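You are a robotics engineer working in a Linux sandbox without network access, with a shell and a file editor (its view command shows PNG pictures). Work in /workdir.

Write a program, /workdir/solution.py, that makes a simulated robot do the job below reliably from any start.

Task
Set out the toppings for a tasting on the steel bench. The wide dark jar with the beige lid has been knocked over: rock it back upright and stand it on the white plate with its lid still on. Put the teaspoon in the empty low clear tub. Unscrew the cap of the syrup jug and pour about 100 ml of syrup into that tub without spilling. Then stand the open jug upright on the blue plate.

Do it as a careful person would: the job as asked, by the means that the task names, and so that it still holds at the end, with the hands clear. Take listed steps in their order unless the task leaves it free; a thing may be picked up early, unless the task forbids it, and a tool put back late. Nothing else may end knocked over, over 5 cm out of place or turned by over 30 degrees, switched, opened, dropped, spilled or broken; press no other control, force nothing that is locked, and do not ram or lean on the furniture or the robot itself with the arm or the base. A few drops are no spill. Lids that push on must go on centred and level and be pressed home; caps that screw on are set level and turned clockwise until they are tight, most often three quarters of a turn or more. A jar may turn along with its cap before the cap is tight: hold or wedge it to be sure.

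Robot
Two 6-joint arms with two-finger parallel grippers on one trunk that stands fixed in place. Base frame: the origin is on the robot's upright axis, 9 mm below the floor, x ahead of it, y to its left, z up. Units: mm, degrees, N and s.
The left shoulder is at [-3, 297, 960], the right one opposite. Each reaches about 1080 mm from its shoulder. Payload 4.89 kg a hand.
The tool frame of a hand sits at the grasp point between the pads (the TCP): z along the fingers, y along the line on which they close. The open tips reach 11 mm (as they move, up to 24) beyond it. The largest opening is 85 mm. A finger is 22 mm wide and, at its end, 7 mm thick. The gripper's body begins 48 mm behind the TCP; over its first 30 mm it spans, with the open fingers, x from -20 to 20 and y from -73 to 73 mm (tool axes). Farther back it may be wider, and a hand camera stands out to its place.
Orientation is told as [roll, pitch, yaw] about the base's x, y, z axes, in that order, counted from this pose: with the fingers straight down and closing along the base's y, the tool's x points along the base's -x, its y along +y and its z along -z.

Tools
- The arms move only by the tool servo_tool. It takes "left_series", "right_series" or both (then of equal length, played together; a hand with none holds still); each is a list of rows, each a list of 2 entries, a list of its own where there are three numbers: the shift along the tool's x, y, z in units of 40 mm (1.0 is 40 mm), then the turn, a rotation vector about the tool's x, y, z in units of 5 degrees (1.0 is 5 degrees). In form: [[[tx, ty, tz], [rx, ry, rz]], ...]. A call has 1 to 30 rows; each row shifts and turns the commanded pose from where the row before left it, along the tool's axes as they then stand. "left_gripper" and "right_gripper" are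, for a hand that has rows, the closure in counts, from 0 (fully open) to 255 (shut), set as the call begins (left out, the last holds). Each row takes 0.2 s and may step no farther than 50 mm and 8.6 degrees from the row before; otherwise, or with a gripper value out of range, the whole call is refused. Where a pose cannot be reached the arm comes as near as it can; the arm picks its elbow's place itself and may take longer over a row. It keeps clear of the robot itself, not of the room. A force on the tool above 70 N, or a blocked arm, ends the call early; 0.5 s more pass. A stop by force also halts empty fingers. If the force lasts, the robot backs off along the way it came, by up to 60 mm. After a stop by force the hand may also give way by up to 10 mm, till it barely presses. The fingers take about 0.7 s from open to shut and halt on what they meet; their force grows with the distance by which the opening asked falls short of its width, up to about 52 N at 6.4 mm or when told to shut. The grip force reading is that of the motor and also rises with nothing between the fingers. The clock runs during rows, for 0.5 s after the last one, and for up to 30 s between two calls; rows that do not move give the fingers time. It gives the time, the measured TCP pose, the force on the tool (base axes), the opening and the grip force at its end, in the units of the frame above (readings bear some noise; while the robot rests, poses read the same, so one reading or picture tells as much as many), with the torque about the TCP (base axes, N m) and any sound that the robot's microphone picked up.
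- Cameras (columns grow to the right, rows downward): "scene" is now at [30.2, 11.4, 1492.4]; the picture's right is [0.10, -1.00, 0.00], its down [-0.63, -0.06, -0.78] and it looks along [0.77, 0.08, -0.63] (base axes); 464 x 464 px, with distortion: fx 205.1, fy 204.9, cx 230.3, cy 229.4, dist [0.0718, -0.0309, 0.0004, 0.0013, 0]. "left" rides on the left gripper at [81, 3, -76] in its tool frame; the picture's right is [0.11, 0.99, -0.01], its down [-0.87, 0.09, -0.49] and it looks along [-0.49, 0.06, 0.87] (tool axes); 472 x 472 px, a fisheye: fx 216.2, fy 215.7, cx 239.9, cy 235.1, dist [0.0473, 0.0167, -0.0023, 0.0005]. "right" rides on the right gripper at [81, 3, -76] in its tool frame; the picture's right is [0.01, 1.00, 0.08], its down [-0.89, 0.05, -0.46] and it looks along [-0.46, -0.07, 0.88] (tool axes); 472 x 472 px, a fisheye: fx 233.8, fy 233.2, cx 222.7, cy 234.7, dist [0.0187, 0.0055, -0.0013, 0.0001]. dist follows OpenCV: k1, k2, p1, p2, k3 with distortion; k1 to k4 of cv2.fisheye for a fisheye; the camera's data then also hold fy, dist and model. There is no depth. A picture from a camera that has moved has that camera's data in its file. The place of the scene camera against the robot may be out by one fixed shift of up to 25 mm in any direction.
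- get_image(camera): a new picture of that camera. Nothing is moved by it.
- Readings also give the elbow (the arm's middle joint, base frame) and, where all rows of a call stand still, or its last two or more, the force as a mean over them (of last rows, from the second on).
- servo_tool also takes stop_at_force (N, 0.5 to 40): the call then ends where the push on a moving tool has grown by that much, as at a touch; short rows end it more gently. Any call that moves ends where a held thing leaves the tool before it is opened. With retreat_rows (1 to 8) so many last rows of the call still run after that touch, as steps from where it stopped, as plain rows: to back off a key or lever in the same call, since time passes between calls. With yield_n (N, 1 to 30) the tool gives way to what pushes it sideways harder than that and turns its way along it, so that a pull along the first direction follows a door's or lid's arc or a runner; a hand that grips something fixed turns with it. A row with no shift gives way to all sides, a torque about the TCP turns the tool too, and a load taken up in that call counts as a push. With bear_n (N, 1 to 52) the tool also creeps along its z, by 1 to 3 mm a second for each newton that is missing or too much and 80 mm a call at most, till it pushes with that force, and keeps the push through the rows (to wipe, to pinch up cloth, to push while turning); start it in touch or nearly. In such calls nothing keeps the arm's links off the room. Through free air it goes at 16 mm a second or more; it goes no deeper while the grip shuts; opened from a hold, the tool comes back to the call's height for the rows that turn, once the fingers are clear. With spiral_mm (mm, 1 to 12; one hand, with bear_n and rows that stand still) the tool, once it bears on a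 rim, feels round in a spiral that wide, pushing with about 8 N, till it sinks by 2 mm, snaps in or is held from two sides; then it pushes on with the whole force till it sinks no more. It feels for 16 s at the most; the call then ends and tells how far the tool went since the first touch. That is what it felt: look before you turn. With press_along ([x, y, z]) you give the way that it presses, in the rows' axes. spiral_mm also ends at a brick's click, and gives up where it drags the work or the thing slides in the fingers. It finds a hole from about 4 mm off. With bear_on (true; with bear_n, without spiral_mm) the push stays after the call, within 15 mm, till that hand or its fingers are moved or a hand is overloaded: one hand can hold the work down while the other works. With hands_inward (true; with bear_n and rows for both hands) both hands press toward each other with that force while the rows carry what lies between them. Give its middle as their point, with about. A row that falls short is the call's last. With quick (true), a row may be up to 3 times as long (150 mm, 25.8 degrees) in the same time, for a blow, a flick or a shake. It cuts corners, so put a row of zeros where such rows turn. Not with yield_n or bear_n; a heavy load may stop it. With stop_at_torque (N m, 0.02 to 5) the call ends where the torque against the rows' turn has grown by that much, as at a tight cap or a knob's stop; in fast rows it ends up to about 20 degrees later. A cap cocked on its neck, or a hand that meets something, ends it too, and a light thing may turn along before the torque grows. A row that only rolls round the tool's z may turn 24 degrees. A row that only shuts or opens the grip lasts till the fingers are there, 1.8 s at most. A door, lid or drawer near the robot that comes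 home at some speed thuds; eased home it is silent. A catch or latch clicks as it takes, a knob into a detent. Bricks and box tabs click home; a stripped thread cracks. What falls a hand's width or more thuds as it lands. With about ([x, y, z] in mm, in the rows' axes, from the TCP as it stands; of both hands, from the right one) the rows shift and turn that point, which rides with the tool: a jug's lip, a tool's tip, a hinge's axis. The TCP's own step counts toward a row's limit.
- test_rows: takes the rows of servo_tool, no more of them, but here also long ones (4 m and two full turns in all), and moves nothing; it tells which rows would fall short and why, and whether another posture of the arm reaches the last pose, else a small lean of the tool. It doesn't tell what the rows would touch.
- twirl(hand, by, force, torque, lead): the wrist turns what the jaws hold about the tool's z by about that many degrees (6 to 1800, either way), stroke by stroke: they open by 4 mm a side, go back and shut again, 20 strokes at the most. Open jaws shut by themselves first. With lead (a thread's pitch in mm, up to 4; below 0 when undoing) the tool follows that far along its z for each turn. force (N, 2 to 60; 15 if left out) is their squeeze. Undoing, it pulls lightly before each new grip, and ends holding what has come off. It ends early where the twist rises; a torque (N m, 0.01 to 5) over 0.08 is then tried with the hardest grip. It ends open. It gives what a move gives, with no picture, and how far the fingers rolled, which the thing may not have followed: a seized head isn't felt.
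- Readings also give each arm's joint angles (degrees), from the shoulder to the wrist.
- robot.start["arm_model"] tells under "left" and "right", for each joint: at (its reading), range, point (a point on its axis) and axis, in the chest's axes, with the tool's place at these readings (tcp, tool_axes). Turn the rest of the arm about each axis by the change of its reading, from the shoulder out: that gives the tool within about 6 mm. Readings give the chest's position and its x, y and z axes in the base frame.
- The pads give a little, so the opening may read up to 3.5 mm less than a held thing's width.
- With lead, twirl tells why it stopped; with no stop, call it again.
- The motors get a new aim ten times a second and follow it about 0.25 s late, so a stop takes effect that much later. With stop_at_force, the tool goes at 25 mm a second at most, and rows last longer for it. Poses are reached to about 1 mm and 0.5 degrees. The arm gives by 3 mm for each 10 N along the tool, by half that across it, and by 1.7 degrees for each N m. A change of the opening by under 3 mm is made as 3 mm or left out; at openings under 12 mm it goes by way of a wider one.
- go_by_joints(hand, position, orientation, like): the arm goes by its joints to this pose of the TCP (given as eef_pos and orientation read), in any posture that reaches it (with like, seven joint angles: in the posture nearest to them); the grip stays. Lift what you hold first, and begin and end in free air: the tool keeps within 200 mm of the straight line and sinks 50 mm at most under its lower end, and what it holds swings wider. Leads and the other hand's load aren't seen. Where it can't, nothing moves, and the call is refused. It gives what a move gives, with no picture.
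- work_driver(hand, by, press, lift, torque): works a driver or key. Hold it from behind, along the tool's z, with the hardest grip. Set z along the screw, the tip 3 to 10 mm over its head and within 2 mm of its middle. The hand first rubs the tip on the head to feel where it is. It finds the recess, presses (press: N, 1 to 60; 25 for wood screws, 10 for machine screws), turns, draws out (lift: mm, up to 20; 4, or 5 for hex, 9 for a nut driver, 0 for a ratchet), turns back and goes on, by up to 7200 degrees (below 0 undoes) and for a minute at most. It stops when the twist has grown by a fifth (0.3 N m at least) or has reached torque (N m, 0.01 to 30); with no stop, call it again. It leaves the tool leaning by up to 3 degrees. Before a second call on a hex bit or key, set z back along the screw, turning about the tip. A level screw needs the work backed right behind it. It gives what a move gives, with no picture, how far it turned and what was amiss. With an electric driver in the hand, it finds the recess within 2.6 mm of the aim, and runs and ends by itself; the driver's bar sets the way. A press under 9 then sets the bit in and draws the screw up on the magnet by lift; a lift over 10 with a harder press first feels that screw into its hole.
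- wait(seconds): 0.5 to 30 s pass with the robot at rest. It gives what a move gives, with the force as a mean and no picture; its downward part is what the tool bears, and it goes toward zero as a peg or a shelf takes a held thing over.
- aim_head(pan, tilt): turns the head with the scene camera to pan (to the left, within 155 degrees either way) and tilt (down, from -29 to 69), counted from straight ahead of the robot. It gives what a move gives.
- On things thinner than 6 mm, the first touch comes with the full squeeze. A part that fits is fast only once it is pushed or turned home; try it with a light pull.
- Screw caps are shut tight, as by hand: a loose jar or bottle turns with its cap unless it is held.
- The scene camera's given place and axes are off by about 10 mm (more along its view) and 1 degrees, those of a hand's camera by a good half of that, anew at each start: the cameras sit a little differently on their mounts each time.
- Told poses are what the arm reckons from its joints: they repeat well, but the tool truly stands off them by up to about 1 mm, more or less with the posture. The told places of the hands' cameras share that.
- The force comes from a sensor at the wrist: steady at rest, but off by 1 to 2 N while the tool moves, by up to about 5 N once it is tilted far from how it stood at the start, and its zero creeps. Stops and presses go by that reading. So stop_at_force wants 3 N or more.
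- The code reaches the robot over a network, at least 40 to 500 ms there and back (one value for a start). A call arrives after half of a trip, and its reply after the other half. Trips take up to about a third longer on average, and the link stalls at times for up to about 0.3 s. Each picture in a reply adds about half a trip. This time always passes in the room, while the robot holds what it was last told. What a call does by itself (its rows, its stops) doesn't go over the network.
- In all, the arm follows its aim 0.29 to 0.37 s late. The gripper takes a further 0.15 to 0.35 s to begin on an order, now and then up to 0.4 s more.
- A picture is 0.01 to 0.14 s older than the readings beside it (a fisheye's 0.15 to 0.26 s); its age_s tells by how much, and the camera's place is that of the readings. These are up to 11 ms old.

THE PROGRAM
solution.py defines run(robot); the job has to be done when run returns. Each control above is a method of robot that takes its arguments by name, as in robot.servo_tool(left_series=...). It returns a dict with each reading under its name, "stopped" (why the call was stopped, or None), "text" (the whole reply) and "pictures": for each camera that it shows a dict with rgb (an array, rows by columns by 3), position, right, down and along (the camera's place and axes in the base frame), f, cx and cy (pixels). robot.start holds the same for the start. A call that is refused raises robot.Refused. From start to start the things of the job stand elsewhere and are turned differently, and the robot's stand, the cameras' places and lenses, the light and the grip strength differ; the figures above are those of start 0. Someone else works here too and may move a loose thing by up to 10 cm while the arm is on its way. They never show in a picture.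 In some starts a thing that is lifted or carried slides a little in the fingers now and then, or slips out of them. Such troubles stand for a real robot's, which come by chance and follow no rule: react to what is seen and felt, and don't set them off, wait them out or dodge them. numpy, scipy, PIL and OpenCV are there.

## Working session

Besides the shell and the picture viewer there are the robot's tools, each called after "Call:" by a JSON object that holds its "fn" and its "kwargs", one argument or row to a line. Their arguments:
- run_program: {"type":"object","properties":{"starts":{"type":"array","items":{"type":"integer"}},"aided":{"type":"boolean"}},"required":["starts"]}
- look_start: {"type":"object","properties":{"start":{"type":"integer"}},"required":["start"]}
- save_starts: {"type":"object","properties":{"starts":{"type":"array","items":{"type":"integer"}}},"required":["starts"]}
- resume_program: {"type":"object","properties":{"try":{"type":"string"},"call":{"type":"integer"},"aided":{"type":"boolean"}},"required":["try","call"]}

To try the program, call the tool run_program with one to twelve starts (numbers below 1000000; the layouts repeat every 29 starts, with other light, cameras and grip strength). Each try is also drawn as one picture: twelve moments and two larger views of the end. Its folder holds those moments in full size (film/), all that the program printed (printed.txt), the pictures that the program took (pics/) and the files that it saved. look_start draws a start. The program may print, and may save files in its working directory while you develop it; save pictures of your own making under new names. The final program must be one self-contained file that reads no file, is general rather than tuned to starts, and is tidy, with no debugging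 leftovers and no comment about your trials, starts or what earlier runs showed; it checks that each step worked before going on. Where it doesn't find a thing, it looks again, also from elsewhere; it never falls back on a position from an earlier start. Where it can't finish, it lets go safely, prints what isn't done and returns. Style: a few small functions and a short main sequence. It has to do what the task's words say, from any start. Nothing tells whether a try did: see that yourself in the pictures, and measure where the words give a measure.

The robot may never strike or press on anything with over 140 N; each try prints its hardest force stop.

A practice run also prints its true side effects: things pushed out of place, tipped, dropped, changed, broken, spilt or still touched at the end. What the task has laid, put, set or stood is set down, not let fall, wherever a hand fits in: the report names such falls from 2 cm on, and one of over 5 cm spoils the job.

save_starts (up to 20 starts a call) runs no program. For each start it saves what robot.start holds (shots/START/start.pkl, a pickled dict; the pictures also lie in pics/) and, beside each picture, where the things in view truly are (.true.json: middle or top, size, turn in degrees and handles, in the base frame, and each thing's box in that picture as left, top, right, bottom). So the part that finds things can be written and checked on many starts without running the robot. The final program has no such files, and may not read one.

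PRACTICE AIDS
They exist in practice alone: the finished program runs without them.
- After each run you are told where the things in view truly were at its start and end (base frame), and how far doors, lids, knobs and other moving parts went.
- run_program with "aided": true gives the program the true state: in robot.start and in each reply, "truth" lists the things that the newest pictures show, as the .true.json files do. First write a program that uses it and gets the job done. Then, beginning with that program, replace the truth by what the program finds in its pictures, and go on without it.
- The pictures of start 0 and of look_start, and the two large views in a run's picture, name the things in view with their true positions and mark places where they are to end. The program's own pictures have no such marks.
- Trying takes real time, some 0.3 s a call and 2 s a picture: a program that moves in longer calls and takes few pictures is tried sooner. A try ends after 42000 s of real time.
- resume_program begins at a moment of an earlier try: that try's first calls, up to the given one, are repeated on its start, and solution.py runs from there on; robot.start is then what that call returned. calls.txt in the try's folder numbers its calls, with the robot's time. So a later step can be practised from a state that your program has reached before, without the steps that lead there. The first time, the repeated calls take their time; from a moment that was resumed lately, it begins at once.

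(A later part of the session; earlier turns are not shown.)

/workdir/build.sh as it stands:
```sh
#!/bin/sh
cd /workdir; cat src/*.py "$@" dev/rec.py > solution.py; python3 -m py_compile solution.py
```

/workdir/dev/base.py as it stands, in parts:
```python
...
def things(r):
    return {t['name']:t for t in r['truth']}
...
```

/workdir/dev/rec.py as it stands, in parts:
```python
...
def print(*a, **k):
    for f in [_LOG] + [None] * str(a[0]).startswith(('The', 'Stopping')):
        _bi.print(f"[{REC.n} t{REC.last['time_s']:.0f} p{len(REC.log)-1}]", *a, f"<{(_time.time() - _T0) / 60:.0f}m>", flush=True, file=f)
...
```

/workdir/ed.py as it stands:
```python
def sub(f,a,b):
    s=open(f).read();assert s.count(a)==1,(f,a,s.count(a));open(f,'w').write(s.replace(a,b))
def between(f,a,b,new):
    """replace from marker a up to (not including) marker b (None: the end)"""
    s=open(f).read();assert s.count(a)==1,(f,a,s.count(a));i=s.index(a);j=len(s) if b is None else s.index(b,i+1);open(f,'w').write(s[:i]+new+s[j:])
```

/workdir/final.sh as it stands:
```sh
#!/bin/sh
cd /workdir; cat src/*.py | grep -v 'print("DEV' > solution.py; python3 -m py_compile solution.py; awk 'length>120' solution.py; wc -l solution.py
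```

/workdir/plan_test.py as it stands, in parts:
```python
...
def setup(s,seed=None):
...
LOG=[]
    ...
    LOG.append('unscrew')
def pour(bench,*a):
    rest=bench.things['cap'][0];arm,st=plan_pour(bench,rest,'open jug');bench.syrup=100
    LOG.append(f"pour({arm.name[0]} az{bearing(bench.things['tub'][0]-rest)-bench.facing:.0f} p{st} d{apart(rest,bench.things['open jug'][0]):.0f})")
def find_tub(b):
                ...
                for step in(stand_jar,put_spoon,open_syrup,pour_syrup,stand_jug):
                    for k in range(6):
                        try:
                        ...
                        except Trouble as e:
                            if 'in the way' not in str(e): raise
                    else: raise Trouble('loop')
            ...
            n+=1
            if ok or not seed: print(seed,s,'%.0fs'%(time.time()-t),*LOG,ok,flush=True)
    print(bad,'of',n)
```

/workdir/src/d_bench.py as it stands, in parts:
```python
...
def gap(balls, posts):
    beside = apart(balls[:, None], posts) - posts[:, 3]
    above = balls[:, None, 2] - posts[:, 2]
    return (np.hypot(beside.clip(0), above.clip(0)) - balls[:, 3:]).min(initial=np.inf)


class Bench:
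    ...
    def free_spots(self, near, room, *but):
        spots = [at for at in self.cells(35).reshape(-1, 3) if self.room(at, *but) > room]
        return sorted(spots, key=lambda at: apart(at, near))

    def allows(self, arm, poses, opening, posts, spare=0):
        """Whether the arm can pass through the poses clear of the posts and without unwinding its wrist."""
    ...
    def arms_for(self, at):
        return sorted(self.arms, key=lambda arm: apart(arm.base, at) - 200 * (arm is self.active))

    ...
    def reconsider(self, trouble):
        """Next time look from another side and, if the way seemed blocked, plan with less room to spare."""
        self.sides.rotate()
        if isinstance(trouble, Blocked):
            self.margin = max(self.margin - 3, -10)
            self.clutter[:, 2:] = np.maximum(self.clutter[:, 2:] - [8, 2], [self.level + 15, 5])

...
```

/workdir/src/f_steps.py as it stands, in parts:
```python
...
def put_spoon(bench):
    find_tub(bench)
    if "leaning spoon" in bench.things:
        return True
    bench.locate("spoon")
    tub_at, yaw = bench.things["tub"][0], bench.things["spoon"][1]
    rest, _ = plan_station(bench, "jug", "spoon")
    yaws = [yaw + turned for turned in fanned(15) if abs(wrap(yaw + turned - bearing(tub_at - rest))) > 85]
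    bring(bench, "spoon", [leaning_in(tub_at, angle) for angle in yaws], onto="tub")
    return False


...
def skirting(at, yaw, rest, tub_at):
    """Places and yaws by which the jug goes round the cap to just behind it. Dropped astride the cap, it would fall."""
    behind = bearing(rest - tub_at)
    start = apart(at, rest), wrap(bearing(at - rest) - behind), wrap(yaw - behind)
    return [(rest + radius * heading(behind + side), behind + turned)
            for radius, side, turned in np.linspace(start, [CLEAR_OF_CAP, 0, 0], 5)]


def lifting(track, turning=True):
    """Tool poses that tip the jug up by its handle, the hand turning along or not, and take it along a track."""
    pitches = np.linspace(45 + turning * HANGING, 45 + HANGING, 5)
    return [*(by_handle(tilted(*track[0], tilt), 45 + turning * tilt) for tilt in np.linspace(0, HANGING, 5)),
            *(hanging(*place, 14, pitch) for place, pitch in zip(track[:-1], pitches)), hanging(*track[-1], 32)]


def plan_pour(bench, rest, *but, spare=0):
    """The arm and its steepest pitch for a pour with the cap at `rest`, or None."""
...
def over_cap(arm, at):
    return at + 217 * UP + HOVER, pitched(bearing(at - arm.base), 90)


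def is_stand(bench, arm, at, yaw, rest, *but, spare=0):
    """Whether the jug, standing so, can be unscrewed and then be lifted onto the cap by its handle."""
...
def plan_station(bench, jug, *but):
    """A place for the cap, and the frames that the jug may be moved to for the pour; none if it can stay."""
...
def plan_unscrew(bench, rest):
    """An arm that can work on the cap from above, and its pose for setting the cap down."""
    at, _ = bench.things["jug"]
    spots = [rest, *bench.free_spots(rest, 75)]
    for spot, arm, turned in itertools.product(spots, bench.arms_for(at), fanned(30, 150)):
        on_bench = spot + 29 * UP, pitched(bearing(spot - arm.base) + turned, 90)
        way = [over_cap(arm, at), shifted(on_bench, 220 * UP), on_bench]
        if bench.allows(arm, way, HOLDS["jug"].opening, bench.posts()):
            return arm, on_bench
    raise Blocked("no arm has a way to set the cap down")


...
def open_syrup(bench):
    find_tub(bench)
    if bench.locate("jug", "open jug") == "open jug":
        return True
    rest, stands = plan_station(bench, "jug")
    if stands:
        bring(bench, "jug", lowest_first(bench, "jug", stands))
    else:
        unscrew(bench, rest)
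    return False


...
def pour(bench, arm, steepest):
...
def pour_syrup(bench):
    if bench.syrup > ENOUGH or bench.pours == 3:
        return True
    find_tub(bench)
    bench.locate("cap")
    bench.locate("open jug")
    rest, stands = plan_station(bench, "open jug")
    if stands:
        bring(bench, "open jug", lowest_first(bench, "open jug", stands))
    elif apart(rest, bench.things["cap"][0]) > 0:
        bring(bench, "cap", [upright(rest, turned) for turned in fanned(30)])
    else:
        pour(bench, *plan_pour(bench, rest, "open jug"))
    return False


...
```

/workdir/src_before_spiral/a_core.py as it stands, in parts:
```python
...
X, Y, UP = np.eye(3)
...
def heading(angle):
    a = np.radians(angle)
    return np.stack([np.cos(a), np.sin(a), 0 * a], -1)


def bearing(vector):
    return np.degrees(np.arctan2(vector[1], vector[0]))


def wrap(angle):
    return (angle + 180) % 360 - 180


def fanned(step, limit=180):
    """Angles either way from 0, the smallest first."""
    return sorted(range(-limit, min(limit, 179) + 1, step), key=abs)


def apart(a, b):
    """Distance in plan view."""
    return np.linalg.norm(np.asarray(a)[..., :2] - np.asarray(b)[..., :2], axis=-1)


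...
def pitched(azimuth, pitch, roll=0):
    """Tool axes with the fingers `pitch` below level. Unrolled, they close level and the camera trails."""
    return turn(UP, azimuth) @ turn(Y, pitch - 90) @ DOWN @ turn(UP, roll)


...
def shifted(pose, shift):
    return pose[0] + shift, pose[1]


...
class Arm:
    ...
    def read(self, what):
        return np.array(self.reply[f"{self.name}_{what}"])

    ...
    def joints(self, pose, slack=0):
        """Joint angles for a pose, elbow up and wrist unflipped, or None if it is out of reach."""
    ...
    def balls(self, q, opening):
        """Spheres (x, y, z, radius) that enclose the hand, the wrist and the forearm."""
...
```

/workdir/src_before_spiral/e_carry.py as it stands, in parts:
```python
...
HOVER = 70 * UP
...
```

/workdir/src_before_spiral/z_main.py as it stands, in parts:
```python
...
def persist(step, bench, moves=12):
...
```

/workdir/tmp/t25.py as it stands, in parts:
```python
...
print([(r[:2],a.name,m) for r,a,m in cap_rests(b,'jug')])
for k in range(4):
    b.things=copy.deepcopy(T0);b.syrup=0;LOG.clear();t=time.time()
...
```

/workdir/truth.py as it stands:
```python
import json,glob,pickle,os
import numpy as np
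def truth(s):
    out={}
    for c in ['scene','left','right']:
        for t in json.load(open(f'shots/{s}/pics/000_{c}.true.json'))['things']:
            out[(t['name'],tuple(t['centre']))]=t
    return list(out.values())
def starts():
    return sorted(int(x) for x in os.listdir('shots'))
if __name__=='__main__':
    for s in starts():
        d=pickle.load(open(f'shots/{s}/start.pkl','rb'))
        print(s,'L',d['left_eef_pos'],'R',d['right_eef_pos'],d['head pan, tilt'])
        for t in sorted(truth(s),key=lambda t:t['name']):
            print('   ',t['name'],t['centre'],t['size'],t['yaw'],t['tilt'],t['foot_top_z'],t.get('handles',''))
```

```bash
cd /workdir && sed -n '/^def hanging/,/^def loosen/p' src/f_steps.py && cat > tmp/t25b.py <<'E'
__name__='x'
exec(open('plan_test.py').read())
np.set_printoptions(precision=0,suppress=True,linewidth=170)
b=setup(25,0)
for step in(stand_jar,put_spoon,open_syrup):
    persist(step,b)
tub=b.things['tub'][0];cap=b.things['cap'][0];at,yaw=b.things['open jug']
print(tub,cap,at,yaw,bearing(cap-tub))
arm,st=plan_pour(b,cap,'open jug');print(arm.name,st)
posts=b.posts('cap','open jug')
for dy in(-9,-6,-3,0,3,6,9):
    track=skirting(at,yaw+dy,cap,tub);way=lifting(track)
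    swept = np.vstack([[place, place - 45 * heading(angle) + 85 * UP] for place, angle in track])
    print(dy,is_stand(b,arm,at,yaw+dy,cap,'open jug'),gap(np.insert(swept, 3, 58, axis=1), posts).round(),np.array([gap(arm.balls(arm.joints(p,90),35),posts) for p in way]))
for p in [shifted(way[0],HOVER),*way]:print(arm.joints(p,90),arm.joints(p) is not None)
E
timeout 570 python3 tmp/t25b.py
```

```text
def hanging(at, yaw, height, pitch=45 + HANGING):
    return by_handle(tilted(at + height * UP, yaw, HANGING), pitch)


def skirting(at, yaw, rest, tub_at):
    """Places and yaws by which the jug goes round the cap to just behind it. Dropped astride the cap, it would fall."""
    behind = bearing(rest - tub_at)
    start = apart(at, rest), wrap(bearing(at - rest) - behind), wrap(yaw - behind)
    return [(rest + radius * heading(behind + side), behind + turned)
            for radius, side, turned in np.linspace(start, [CLEAR_OF_CAP, 0, 0], 5)]


def lifting(track, turning=True):
    """Tool poses that tip the jug up by its handle, the hand turning along or not, and take it along a track."""
    pitches = np.linspace(45 + turning * HANGING, 45 + HANGING, 5)
    return [*(by_handle(tilted(*track[0], tilt), 45 + turning * tilt) for tilt in np.linspace(0, HANGING, 5)),
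            *(hanging(*place, 14, pitch) for place, pitch in zip(track[:-1], pitches)), hanging(*track[-1], 32)]


def plan_pour(bench, rest, *but, spare=0):
    """The arm and its steepest pitch for a pour with the cap at `rest`, or None."""
    tub_at, spoon_in_tub = bench.things["tub"][0], bench.things.get("leaning spoon")
    way, but = unit(tub_at - rest), ("tub", "leaning spoon", "cap", *but)
    strip = rest + along(-25, 120, 6) * way
    if (abs(apart(rest, tub_at) - REST_TO_TUB) > 7 or bench.room(rest, *but) < 45 + 2 * spare
            or gap(np.insert(strip, 3, 55 + 2 * spare, axis=1), bench.posts(*but)) < 0
            or (spoon_in_tub and abs(wrap(bearing(way) - spoon_in_tub[1])) < 55 + spare)):
        return None
    behind = hanging(rest - CLEAR_OF_CAP * way, bearing(-way), 32)
    for steepest, arm in itertools.product((100, 88, 75), bench.arms_for(tub_at)):
        poses = [pouring(rest, tub_at, tilt, steepest) for tilt in np.linspace(HANGING, STEEPEST, 7)]
        if bench.allows(arm, [behind, *poses], 10, bench.posts(*but), spare):
            return arm, steepest
    return None


def over_cap(arm, at):
    return at + 217 * UP + HOVER, pitched(bearing(at - arm.base), 90)


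def is_stand(bench, arm, at, yaw, rest, *but, spare=0):
    """Whether the jug, standing so, can be unscrewed and then be lifted onto the cap by its handle."""
    if not 110 + spare < apart(at, rest) < 270 - 2 * spare or bench.room(at, "cap", *but) < 60 + 2 * spare:
        return False
    posts, track = bench.posts("cap", *but), skirting(at, yaw, rest, bench.things["tub"][0])
    swept = np.vstack([[place, place - 45 * heading(angle) + 85 * UP] for place, angle in track])
    if gap(np.insert(swept, 3, 58 + 2 * spare, axis=1), posts) < 0:
        return False
    way = lifting(track)
    return (bench.allows(arm, [shifted(way[0], HOVER), *way], 35, posts, spare)
            and ("cap" in bench.things or bench.allows(arm, [over_cap(arm, at)], 60, posts, spare)))


def cap_rests(bench, *but):
    """Places for the cap from which an arm can pour, the best first, each with that arm and the margin to plan with."""
    ring = bench.things["tub"][0] - REST_TO_TUB * heading(np.array(fanned(4)))
    lying = [bench.things["cap"][0]] if "cap" in bench.things else []
    for rests, spare, margin in ((lying, 0, 8), (lying, 0, 3), (ring, 5, 8), (ring, 2, 3)):
        plans = [(rest, *plan) for rest in rests if (plan := plan_pour(bench, rest, *but, spare=spare))]
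        plans.sort(key=lambda plan: -3 * plan[2] - min(110, bench.room(plan[0], "cap", *but)))
        yield from ((rest, arm, margin) for rest, arm, _ in plans)


def plan_station(bench, jug, *but):
    """A place for the cap, and the frames that the jug may be moved to for the pour; none if it can stay."""
    jug_at, jug_yaw = bench.things[jug]
    for rest, arm, margin in cap_rests(bench, jug, *but):
        behind = bearing(rest - bench.things["tub"][0])
        if abs(wrap(jug_yaw - behind)) < 115 and is_stand(bench, arm, jug_at, jug_yaw, rest, jug, *but):
            return rest, []
        spots = [jug_at, *(rest + along(122, 242, 6)[:, None] * ROUND).reshape(-1, 3)]
        spots.sort(key=lambda at: 3 * apart(at, rest) + apart(at, jug_at))
        stands = (upright(at, behind + turned) for at in spots for turned in fanned(25, 100)
                  if is_stand(bench, arm, at, behind + turned, rest, jug, *but, spare=margin))
        if stands := list(itertools.islice(stands, 60)):
            return rest, stands
    raise Blocked("there is no room to pour beside the tub")


def loosen(arm, place, azimuth):
Looking again, as the jug was in the way.
[ 726. -222.  857.] [748. -12. 857.] [749. 106. 857.] 86.94273125017943 84.07879238696961
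left 75
-9 True 74.0 [128. 159. 187. 214. 211. 222. 217. 213. 209. 222.]
-6 True 74.0 [131. 161. 188. 214. 210. 222. 217. 212. 209. 222.]
-3 True 74.0 [134. 162. 189. 214. 210. 221. 216. 212. 208. 222.]
0 True 74.0 [138. 165. 190. 215. 210. 221. 216. 212. 208. 222.]
3 True 74.0 [142. 167. 192. 215. 209. 221. 216. 212. 208. 222.]
6 True 74.0 [144. 167. 191. 214. 209. 221. 216. 212. 208. 222.]
9 True 74.0 [144. 167. 189. 212. 209. 221. 216. 212. 208. 222.]
[ -4.  24.  76. 102.  45.  93.] True
[ -4.  27.  83. 112.  45.  93.] True
[ -0.  27.  79. 111.  51.  97.] True
[  3.  28.  75. 109.  56. 100.] True
[  6.  29.  70. 106.  62. 103.] True
[  9.  32.  65. 103.  68. 106.] True
[  9.  31.  63. 101.  68. 106.] True
[ 10.  33.  61.  99.  68. 104.] True
[ 11.  34.  58.  97.  67. 102.] True
[12. 36. 56. 95. 67. 99.] True
[12. 37. 50. 90. 67. 97.] True
```

```bash
cd /workdir && python3 - <<'E'
from ed import *
f='src/f_steps.py'
between(f,'def plan_pour(','    tub_at, spoon_in_tub','''def plan_pour(bench, arm, rest, *but, spare=0):
    """How steeply an arm can pitch its hand in a pour with the cap at `rest`; None if it can't pour from there."""
''')
sub(f,"    for steepest, arm in itertools.product((100, 88, 75), bench.arms_for(tub_at)):","    for steepest in (100, 88, 75):")
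sub(f,"            return arm, steepest\n","            return steepest\n")
sub(f,'''    return (bench.allows(arm, [shifted(way[0], HOVER), *way], 35, posts, spare)
''','''    return (bench.allows(arm, [shifted(way[0], HOVER), *way[:6]], 35, posts, spare)
            and bench.allows(arm, way[5:], 10, posts, spare / 3)
''')
sub(f,'''        plans = [(rest, *plan) for rest in rests if (plan := plan_pour(bench, rest, *but, spare=spare))]
''','''        plans = [(rest, arm, steepest) for rest in rests for arm in bench.arms_for(rest)
                 if (steepest := plan_pour(bench, arm, rest, *but, spare=spare))]
''')
sub(f,'''"""A place for the cap, and the frames that the jug may be moved to for the pour; none if it can stay."""''','''"""A place for the cap, the arm to pour with, and the frames that the jug may be moved to; none if it can stay."""''')
sub(f,"return rest, []","return rest, arm, []")
sub(f,"return rest, stands","return rest, arm, stands")
sub(f,'rest, _ = plan_station(bench, "jug", "spoon")','rest, _, _ = plan_station(bench, "jug", "spoon")')
sub(f,'rest, stands = plan_station(bench, "jug")','rest, _, stands = plan_station(bench, "jug")')
sub(f,'rest, stands = plan_station(bench, "open jug")','rest, arm, stands = plan_station(bench, "open jug")')
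sub(f,'pour(bench, *plan_pour(bench, rest, "open jug"))','pour(bench, arm, plan_pour(bench, arm, rest, "open jug"))')
sub('plan_test.py',"def pour(bench,*a):\n    rest=bench.things['cap'][0];arm,st=plan_pour(bench,rest,'open jug');","def pour(bench,arm,st):\n    rest=bench.things['cap'][0];")
sub('plan_test.py',"d{apart(rest,bench.things['open jug'][0]):.0f})","d{apart(rest,bench.things['open jug'][0]):.0f} side{wrap(bearing(bench.things['open jug'][0]-rest)-bearing(rest-bench.things['tub'][0])):.0f})")
E
sed -i 's/range(4)/range(10)/' tmp/t25.py
(timeout 570 python3 plan_test.py "[0,1]" > tmp/p12.txt &  timeout 570 python3 tmp/t25.py > tmp/p34.txt; wait); sed 's/rock.*spoon>tub//' tmp/p12.txt tmp/p34.txt | cut -c1-200
```

```text
0 0 3s (r p80 h75 d239) jug>(r p65 h14 d140) unscrew pour(r az-93 p100 d124 side-132) open jug>blu(l p30 h34 d270) 
0 1 2s (r p75 h75 d324) jug>(r p65 h14 d108) unscrew pour(r az-93 p100 d123 side-19) open jug>blu(l p22 h34 d221) 
0 2 5s jug>(r p90 h14 d187) (r p90 h75 d143) jug>(r p90 h14 d55) unscrew pour(r az-101 p100 d120 side15) open jug>blu(r p45 h34 d266) 
0 3 5s jug>(l p90 h14 d60) (r p90 h75 d512) jug>(l p90 h14 d109) unscrew pour(l az-100 p100 d120 side-51) open jug>blu(r p65 h34 d251) 
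0 4 2s (r p71 h75 d228) jug>(l p90 h14 d110) unscrew pour(r az-87 p100 d121 side-1) open jug>blu(l p45 h34 d264) 
0 5 2s (r p90 h75 d192) jug>(r p65 h14 d128) unscrew pour(r az-73 p100 d122 side-19) open jug>blu(r p65 h34 d363) 
0 6 4s jug>(l p65 h106 d177) (r p90 h75 d219) jug>(r p90 h14 d23) unscrew pour(r az-85 p100 d123 side-35) open jug>blu(r p30 h34 d273) 
0 8 4s jug>(r p90 h14 d127) (r p75 h75 d156) jug>(r p90 h14 d54) unscrew pour(r az-46 p100 d124 side-33) open jug>blu(r p65 h34 d221) 
0 9 2s (r p90 h75 d208) jug>(r p90 h14 d122) unscrew pour(r az-101 p100 d124 side-139) open jug>blu(r p65 h34 d212) 
0 12 2s (r p90 h75 d202) jug>(r p90 h14 d18) unscrew pour(r az-75 p100 d122 side-14) open jug>blu(r p22 h34 d335) 
0 13 2s (r p90 h75 d402) jug>(r p90 h14 d63) unscrew pour(r az-110 p100 d120 side-62) open jug>blu(r p90 h34 d179) 
0 14 2s (r p75 h75 d277) jug>(r p90 h14 d75) unscrew pour(r az-94 p100 d123 side-142) open jug>blu(l p45 h34 d299) 
0 15 2s (r p90 h75 d144) jug>(r p90 h14 d114) unscrew pour(r az-92 p100 d122 side-133) open jug>blu(l p30 h34 d235) 
0 16 1s (r p90 h75 d332) jug>(r p90 h14 d213) unscrew pour(r az132 p100 d121 side142) open jug>blu(r p90 h34 d270) 
0 17 6s jug>(r p65 h14 d75) (r p90 h75 d427) jug>(r p65 h14 d145) unscrew pour(l az-97 p100 d124 side-38) open jug>blu(r p30 h34 d387) 
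0 18 5s jug>(l p65 h14 d49) (r p90 h75 d136) jug>(r p65 h14 d241) unscrew pour(r az-75 p100 d121 side-23) open jug>blu(r p30 h34 d309) 
0 19 4s jug>(r p90 h14 d94) (r p90 h75 d171) jug>(r p90 h14 d169) unscrew pour(r az-84 p100 d123 side-30) open jug>blu(r p90 h34 d282) 
0 20 2s (r p75 h75 d178) jug>(l p90 h14 d19) unscrew pour(r az-71 p100 d123 side-29) open jug>blu(l p30 h34 d279) 
0 21 4s (r p90 h75 d164) jug>(r p90 h14 d165) unscrew pour(r az-76 p100 d121 side7) open jug>blu(l p65 h34 d181) 
0 22 2s (r p75 h224 d139) jug>(r p65 h14 d93) unscrew pour(r az-48 p100 d123 side-117) open jug>blu(l p45 h34 d338) 
0 23 2s (r p90 h75 d395) jug>(r p90 h14 d313) unscrew pour(r az83 p100 d121 side142) open jug>blu(r p45 h34 d363) 
0 24 1s jug>(r p90 h106 d354) (r p90 h224 d260) unscrew pour(r az78 p100 d120 side134) open jug>blu(r p90 h34 d224) 
0 25 20s jug>(l p65 h14 d111) jar>whi(l p70 h34 d222) spoon>tub(r p90 h75 d228) jug>(l p90 h14 d64) unscrew open jug>(l p90 h14 d18) cap>(l p65 h14 d109) cap>(r p45 h14 d214) pour(r az-84 p100 d119 si
0 29 3s (r p80 h75 d239) jug>(r p65 h14 d140) unscrew pour(r az-93 p100 d121 side-132) open jug>blu(l p30 h34 d269) 
0 31 5s jug>(r p90 h14 d156) (r p90 h75 d143) jug>(r p90 h14 d8) unscrew pour(r az-102 p100 d121 side-4) open jug>blu(r p45 h34 d227) 
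0 32 2s (r p90 h75 d512) jug>(l p90 h14 d96) unscrew pour(l az-101 p100 d119 side-30) open jug>blu(r p65 h34 d290) 
0 33 2s (r p71 h75 d228) jug>(l p90 h14 d110) unscrew pour(r az-87 p100 d122 side1) open jug>blu(l p45 h34 d269) 
0 34 2s (r p90 h75 d192) jug>(r p65 h14 d128) unscrew pour(r az-70 p100 d123 side-21) open jug>blu(r p65 h34 d363) 
0 35 4s jug>(l p65 h14 d136) (r p90 h75 d219) jug>(r p90 h14 d30) unscrew pour(r az-87 p100 d123 side-21) open jug>blu(r p30 h34 d299) 
0 37 4s jug>(r p90 h106 d136) (r p75 h75 d153) jug>(r p90 h14 d51) unscrew pour(r az-40 p100 d121 side-30) open jug>blu(r p65 h34 d258) 
0 39 2s (r p90 h75 d179) jug>(r p90 h14 d91) unscrew pour(r az-33 p88 d123 side-49) open jug>blu(l p65 h34 d284) 
0 40 10s jug>(l p90 h14 d127) (r p90 h75 d242) jug>(r p90 h75 d414) unscrew pour(r az68 p100 d122 side138) open jug>blu(r p45 h34 d291) 
0 of 64
Looking again, as the jug was in the way.
{'white plate': (array([877., 386., 857.]), 0), 'blue plate': (array([948., -70., 857.]), 0), 'jar': (array([878., 386., 863.]), np.float64(73.62826507404974)), 'jug': (array([757., 169., 857.]), np.f
[(array([690., -16.]), 'right', 8), (array([748., -14.]), 'left', 8), (array([733., -13.]), 'left', 8), (array([690., -16.]), 'left', 8), (array([762., -16.]), 'left', 8), (array([719., -13.]), 'left'
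2 jug>(l p90 h14 d61) unscrew pour(l az-99 p75 d119 side5) [748. -15. 857.] [-118.  -11.    0.]
2 jug>(l p90 h14 d61) unscrew pour(l az-99 p75 d123 side5) [747. -14. 857.] [-122.  -11.    0.]
Looking again, as no arm has a way to move the cap.
37 jug>(l p90 h14 d61) unscrew open jug>(l p90 h14 d19) cap>(l p90 h14 d78) cap>(l p90 h14 d234) pour(r az-83 p100 d121 side-31) [689. -16. 857.] [-103.   62.    0.]
2 jug>(l p90 h14 d61) unscrew pour(l az-100 p75 d122 side6) [749. -13. 857.] [-121.  -14.    0.]
Looking again, as no arm has a way to move the cap.
Looking again, as no arm has a way to move the cap.
Looking again, as no arm has a way to move the cap.
Looking again, as no arm has a way to move the cap.
168 jug>(l p90 h14 d61) unscrew open jug>(l p90 h14 d20) cap>(l p90 h14 d98) cap>(l p90 h14 d264) pour(r az-84 p100 d121 side-39) [691. -15. 857.] [-95.  76.   0.]
2 jug>(l p90 h14 d61) unscrew pour(l az-99 p75 d124 side6) [748. -16. 857.] [-124.  -13.    0.]
Looking again, as no arm has a way to move the cap.
34 jug>(l p90 h14 d61) unscrew open jug>(l p90 h14 d19) cap>(l p90 h14 d79) cap>(r p45 h14 d231) pour(r az-83 p100 d123 side-31) [688. -16. 857.] [-105.   64.    0.]
Looking again, as no arm has a way to move the cap.
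35 jug>(l p90 h14 d61) unscrew open jug>(l p90 h14 d18) cap>(l p90 h14 d77) cap>(r p45 h14 d237) pour(r az-84 p100 d123 side-31) [690. -14. 857.] [-106.   62.    0.]
2 jug>(l p90 h14 d61) unscrew pour(l az-100 p75 d122 side6) [748. -15. 857.] [-122.  -12.    0.]
2 jug>(l p90 h14 d61) unscrew pour(l az-100 p75 d121 side7) [748. -14. 857.] [-120.  -14.    0.]
```

```bash
cd /workdir && cat > tmp/t25b.py <<'E'
__name__='x'
exec(open('plan_test.py').read())
import copy
np.set_printoptions(precision=1,suppress=True,linewidth=170)
b=setup(25,0)
for step in(stand_jar,put_spoon):
    persist(step,b)
T0=copy.deepcopy(b.things);arm=b.arms[1]
for k in range(8):
    b.things=copy.deepcopy(T0);LOG.clear();persist(open_syrup,b)
    tub=b.things['tub'][0];cap=b.things['cap'][0];at,yaw=b.things['open jug']
    print(cap,at,round(yaw),plan_pour(b,arm,cap,'open jug'),is_stand(b,arm,at,yaw,cap,'open jug'),*LOG)
E
timeout 570 python3 tmp/t25b.py
```

```text
Looking again, as the jug was in the way.
[749.2 -15.8 857. ] [746.6 107.4 857. ] 89 75 True jug>(l p90 h14 d62) unscrew
[745.6 -14.7 857. ] [748.5 105.7 857. ] 88 75 True jug>(l p90 h14 d62) unscrew
[748.5 -13.2 857. ] [748.8 107.1 857. ] 88 75 True jug>(l p90 h14 d62) unscrew
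[824.3 208.8 857. ] [743.  106.1 857. ] 81 None False jug>(l p90 h14 d62) unscrew
[859.8 211.4 857. ] [749.2 110.9 857. ] 86 None False jug>(l p90 h14 d62) unscrew
[860.  211.1 857. ] [750.2 111.7 857. ] 82 None False jug>(l p90 h14 d62) unscrew
[746.7 -16.  857. ] [748.7 107.2 857. ] 85 75 True jug>(l p90 h14 d62) unscrew
[823.7 210.5 857. ] [747.2 108.4 857. ] 82 None False jug>(l p90 h14 d62) unscrew
```

```bash
cd /workdir && cat > tmp/t25b.py <<'E'
__name__='x'
exec(open('plan_test.py').read())
import copy
np.set_printoptions(precision=0,suppress=True,linewidth=170)
b=setup(25,0)
for step in(stand_jar,put_spoon):
    persist(step,b)
b.things['jug']=np.array([747.2,108.4,857]),82
rest=plan_station(b,'jug')[0];print(rest);at=b.things['jug'][0]
for arm in b.arms:
  for turned in fanned(30,90):
    on_bench = rest + 29 * UP, pitched(bearing(rest - arm.base) + turned, 90)
    way = [over_cap(arm, at), shifted(on_bench, 220 * UP), on_bench]
    print(arm.name,turned,[(arm.joints(p) is not None,arm.joints(p,90)[2].round(),gap(arm.balls(arm.joints(p,90),60),b.posts()).round(),np.argmin([gap(x[None],b.posts()) for x in arm.balls(arm.joints(p,90),60)])) for p in way])
E
timeout 570 python3 tmp/t25b.py | sed 's/np.float64//g;s/np.int64//g'
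```

```text
Looking again, as the jug was in the way.
[748. -14. 857.]
right 0 [(False, (0.0), (43.0), (3)), (True, (30.0), (66.0), (0)), (True, (60.0), (9.0), (2))]
right -30 [(False, (0.0), (43.0), (3)), (True, (30.0), (60.0), (0)), (True, (60.0), (-1.0), (2))]
right 30 [(False, (0.0), (43.0), (3)), (True, (30.0), (80.0), (0)), (True, (60.0), (32.0), (6))]
right -60 [(False, (0.0), (43.0), (3)), (True, (30.0), (66.0), (0)), (True, (60.0), (9.0), (2))]
right 60 [(False, (0.0), (43.0), (3)), (True, (30.0), (98.0), (3)), (True, (60.0), (32.0), (6))]
right -90 [(False, (0.0), (43.0), (3)), (True, (30.0), (80.0), (0)), (True, (60.0), (-12.0), (9))]
right 90 [(False, (0.0), (43.0), (3)), (True, (30.0), (80.0), (3)), (True, (60.0), (32.0), (6))]
left 0 [(True, (39.0), (60.0), (0)), (True, (22.0), (67.0), (0)), (True, (56.0), (5.0), (12))]
left -30 [(True, (39.0), (60.0), (0)), (True, (22.0), (82.0), (0)), (True, (56.0), (-15.0), (9))]
left 30 [(True, (39.0), (60.0), (0)), (True, (22.0), (60.0), (0)), (True, (56.0), (-1.0), (2))]
left -60 [(True, (39.0), (60.0), (0)), (True, (22.0), (96.0), (3)), (True, (56.0), (-32.0), (9))]
left 60 [(True, (39.0), (60.0), (0)), (True, (22.0), (65.0), (0)), (True, (56.0), (5.0), (12))]
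left -90 [(True, (39.0), (60.0), (0)), (True, (22.0), (79.0), (3)), (True, (56.0), (-9.0), (9))]
left 90 [(True, (39.0), (60.0), (0)), (True, (22.0), (79.0), (0)), (True, (56.0), (5.0), (12))]
```

```bash
cd /workdir && python3 - <<'E'
from ed import *
f='src/f_steps.py'
sub(f,"    spots = [rest, *bench.free_spots(rest, 75)]\n","    spots = [rest] if bench.margin > 0 else [rest, *bench.free_spots(rest, 75)]\n")
sub(f,'"""An arm that can work on the cap from above, and its pose for setting the cap down."""','"""An arm that can work on the cap from above, and its pose for setting the cap down, if need be elsewhere."""')
sub('plan_test.py',"if 'in the way' not in str(e): raise","LOG.append('['+str(e)[-18:]+']');b.reconsider(e)")
sub('plan_test.py',"                    for k in range(6):","                    b.margin=5\n                    for k in range(10):")
sub('plan_test.py',"if ok or not seed:","if ok or 'cap' in ' '.join(LOG) or 'move' in ' '.join(LOG) or 'open jug>(' in ' '.join(LOG):")
E
(timeout 570 python3 plan_test.py "[0,2]" > tmp/p12.txt &  timeout 570 python3 tmp/t25.py > tmp/p34.txt; wait); sed 's/rock.*spoon>tub//' tmp/p12.txt tmp/p34.txt | cut -c1-200
```

```text
2 4 9s (r p80 h75 d224) jug>(l p90 h14 d140) [o set the cap down] [o set the cap down] unscrew open jug>(l p90 h14 d2) pour(r az-78 p100 d120 side-8) open jug>blu(l p65 h34 d230) 
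2 25 5s jar>whi(l p50 h164 d232) spoon>tub(r p90 h75 d222) jug>(r p45 h34 d569) [o set the cap down] [o set the cap down] unscrew open jug>(r p65 h75 d410) cap>(r p90 h14 d414) pour(r az-75 p100 d124 
0 of 64
Looking again, as the jug was in the way.
{'white plate': (array([877., 386., 857.]), 0), 'blue plate': (array([948., -70., 857.]), 0), 'jar': (array([877., 385., 863.]), np.float64(74.19756811963613)), 'jug': (array([755., 170., 857.]), np.f
[(array([690., -16.]), 'right', 8), (array([748., -14.]), 'left', 8), (array([733., -13.]), 'left', 8), (array([690., -16.]), 'left', 8), (array([762., -16.]), 'left', 8), (array([719., -13.]), 'left'
2 jug>(l p90 h14 d62) unscrew pour(l az-99 p75 d121 side7) [748. -15. 857.] [-120.  -14.    0.]
2 jug>(l p90 h14 d62) unscrew pour(l az-99 p75 d121 side5) [747. -14. 857.] [-121.  -10.    0.]
Looking again, as no arm has a way to set the cap down.
2 jug>(l p90 h14 d62) unscrew pour(l az-99 p75 d122 side6) [747. -13. 857.] [-121.  -12.    0.]
2 jug>(l p90 h14 d62) unscrew pour(l az-100 p75 d122 side7) [750. -13. 857.] [-121.  -15.    0.]
Looking again, as no arm has a way to set the cap down.
2 jug>(l p90 h14 d62) unscrew pour(l az-99 p75 d127 side7) [748. -16. 857.] [-126.  -14.    0.]
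2 jug>(l p90 h14 d62) unscrew pour(l az-99 p75 d120 side4) [746. -13. 857.] [-120.   -9.    0.]
Looking again, as no arm has a way to set the cap down.
2 jug>(l p90 h14 d62) unscrew pour(l az-99 p75 d126 side4) [746. -15. 857.] [-126.  -10.    0.]
2 jug>(l p90 h14 d62) unscrew pour(l az-100 p75 d123 side6) [749. -14. 857.] [-122.  -14.    0.]
Looking again, as no arm has a way to set the cap down.
2 jug>(l p90 h14 d62) unscrew pour(l az-99 p75 d124 side6) [747. -15. 857.] [-123.  -13.    0.]
2 jug>(l p90 h14 d62) unscrew pour(l az-100 p75 d120 side6) [749. -12. 857.] [-119.  -13.    0.]
```

```bash
cd /workdir && ./final.sh && ./build.sh
```

```text
1369 solution.py
```

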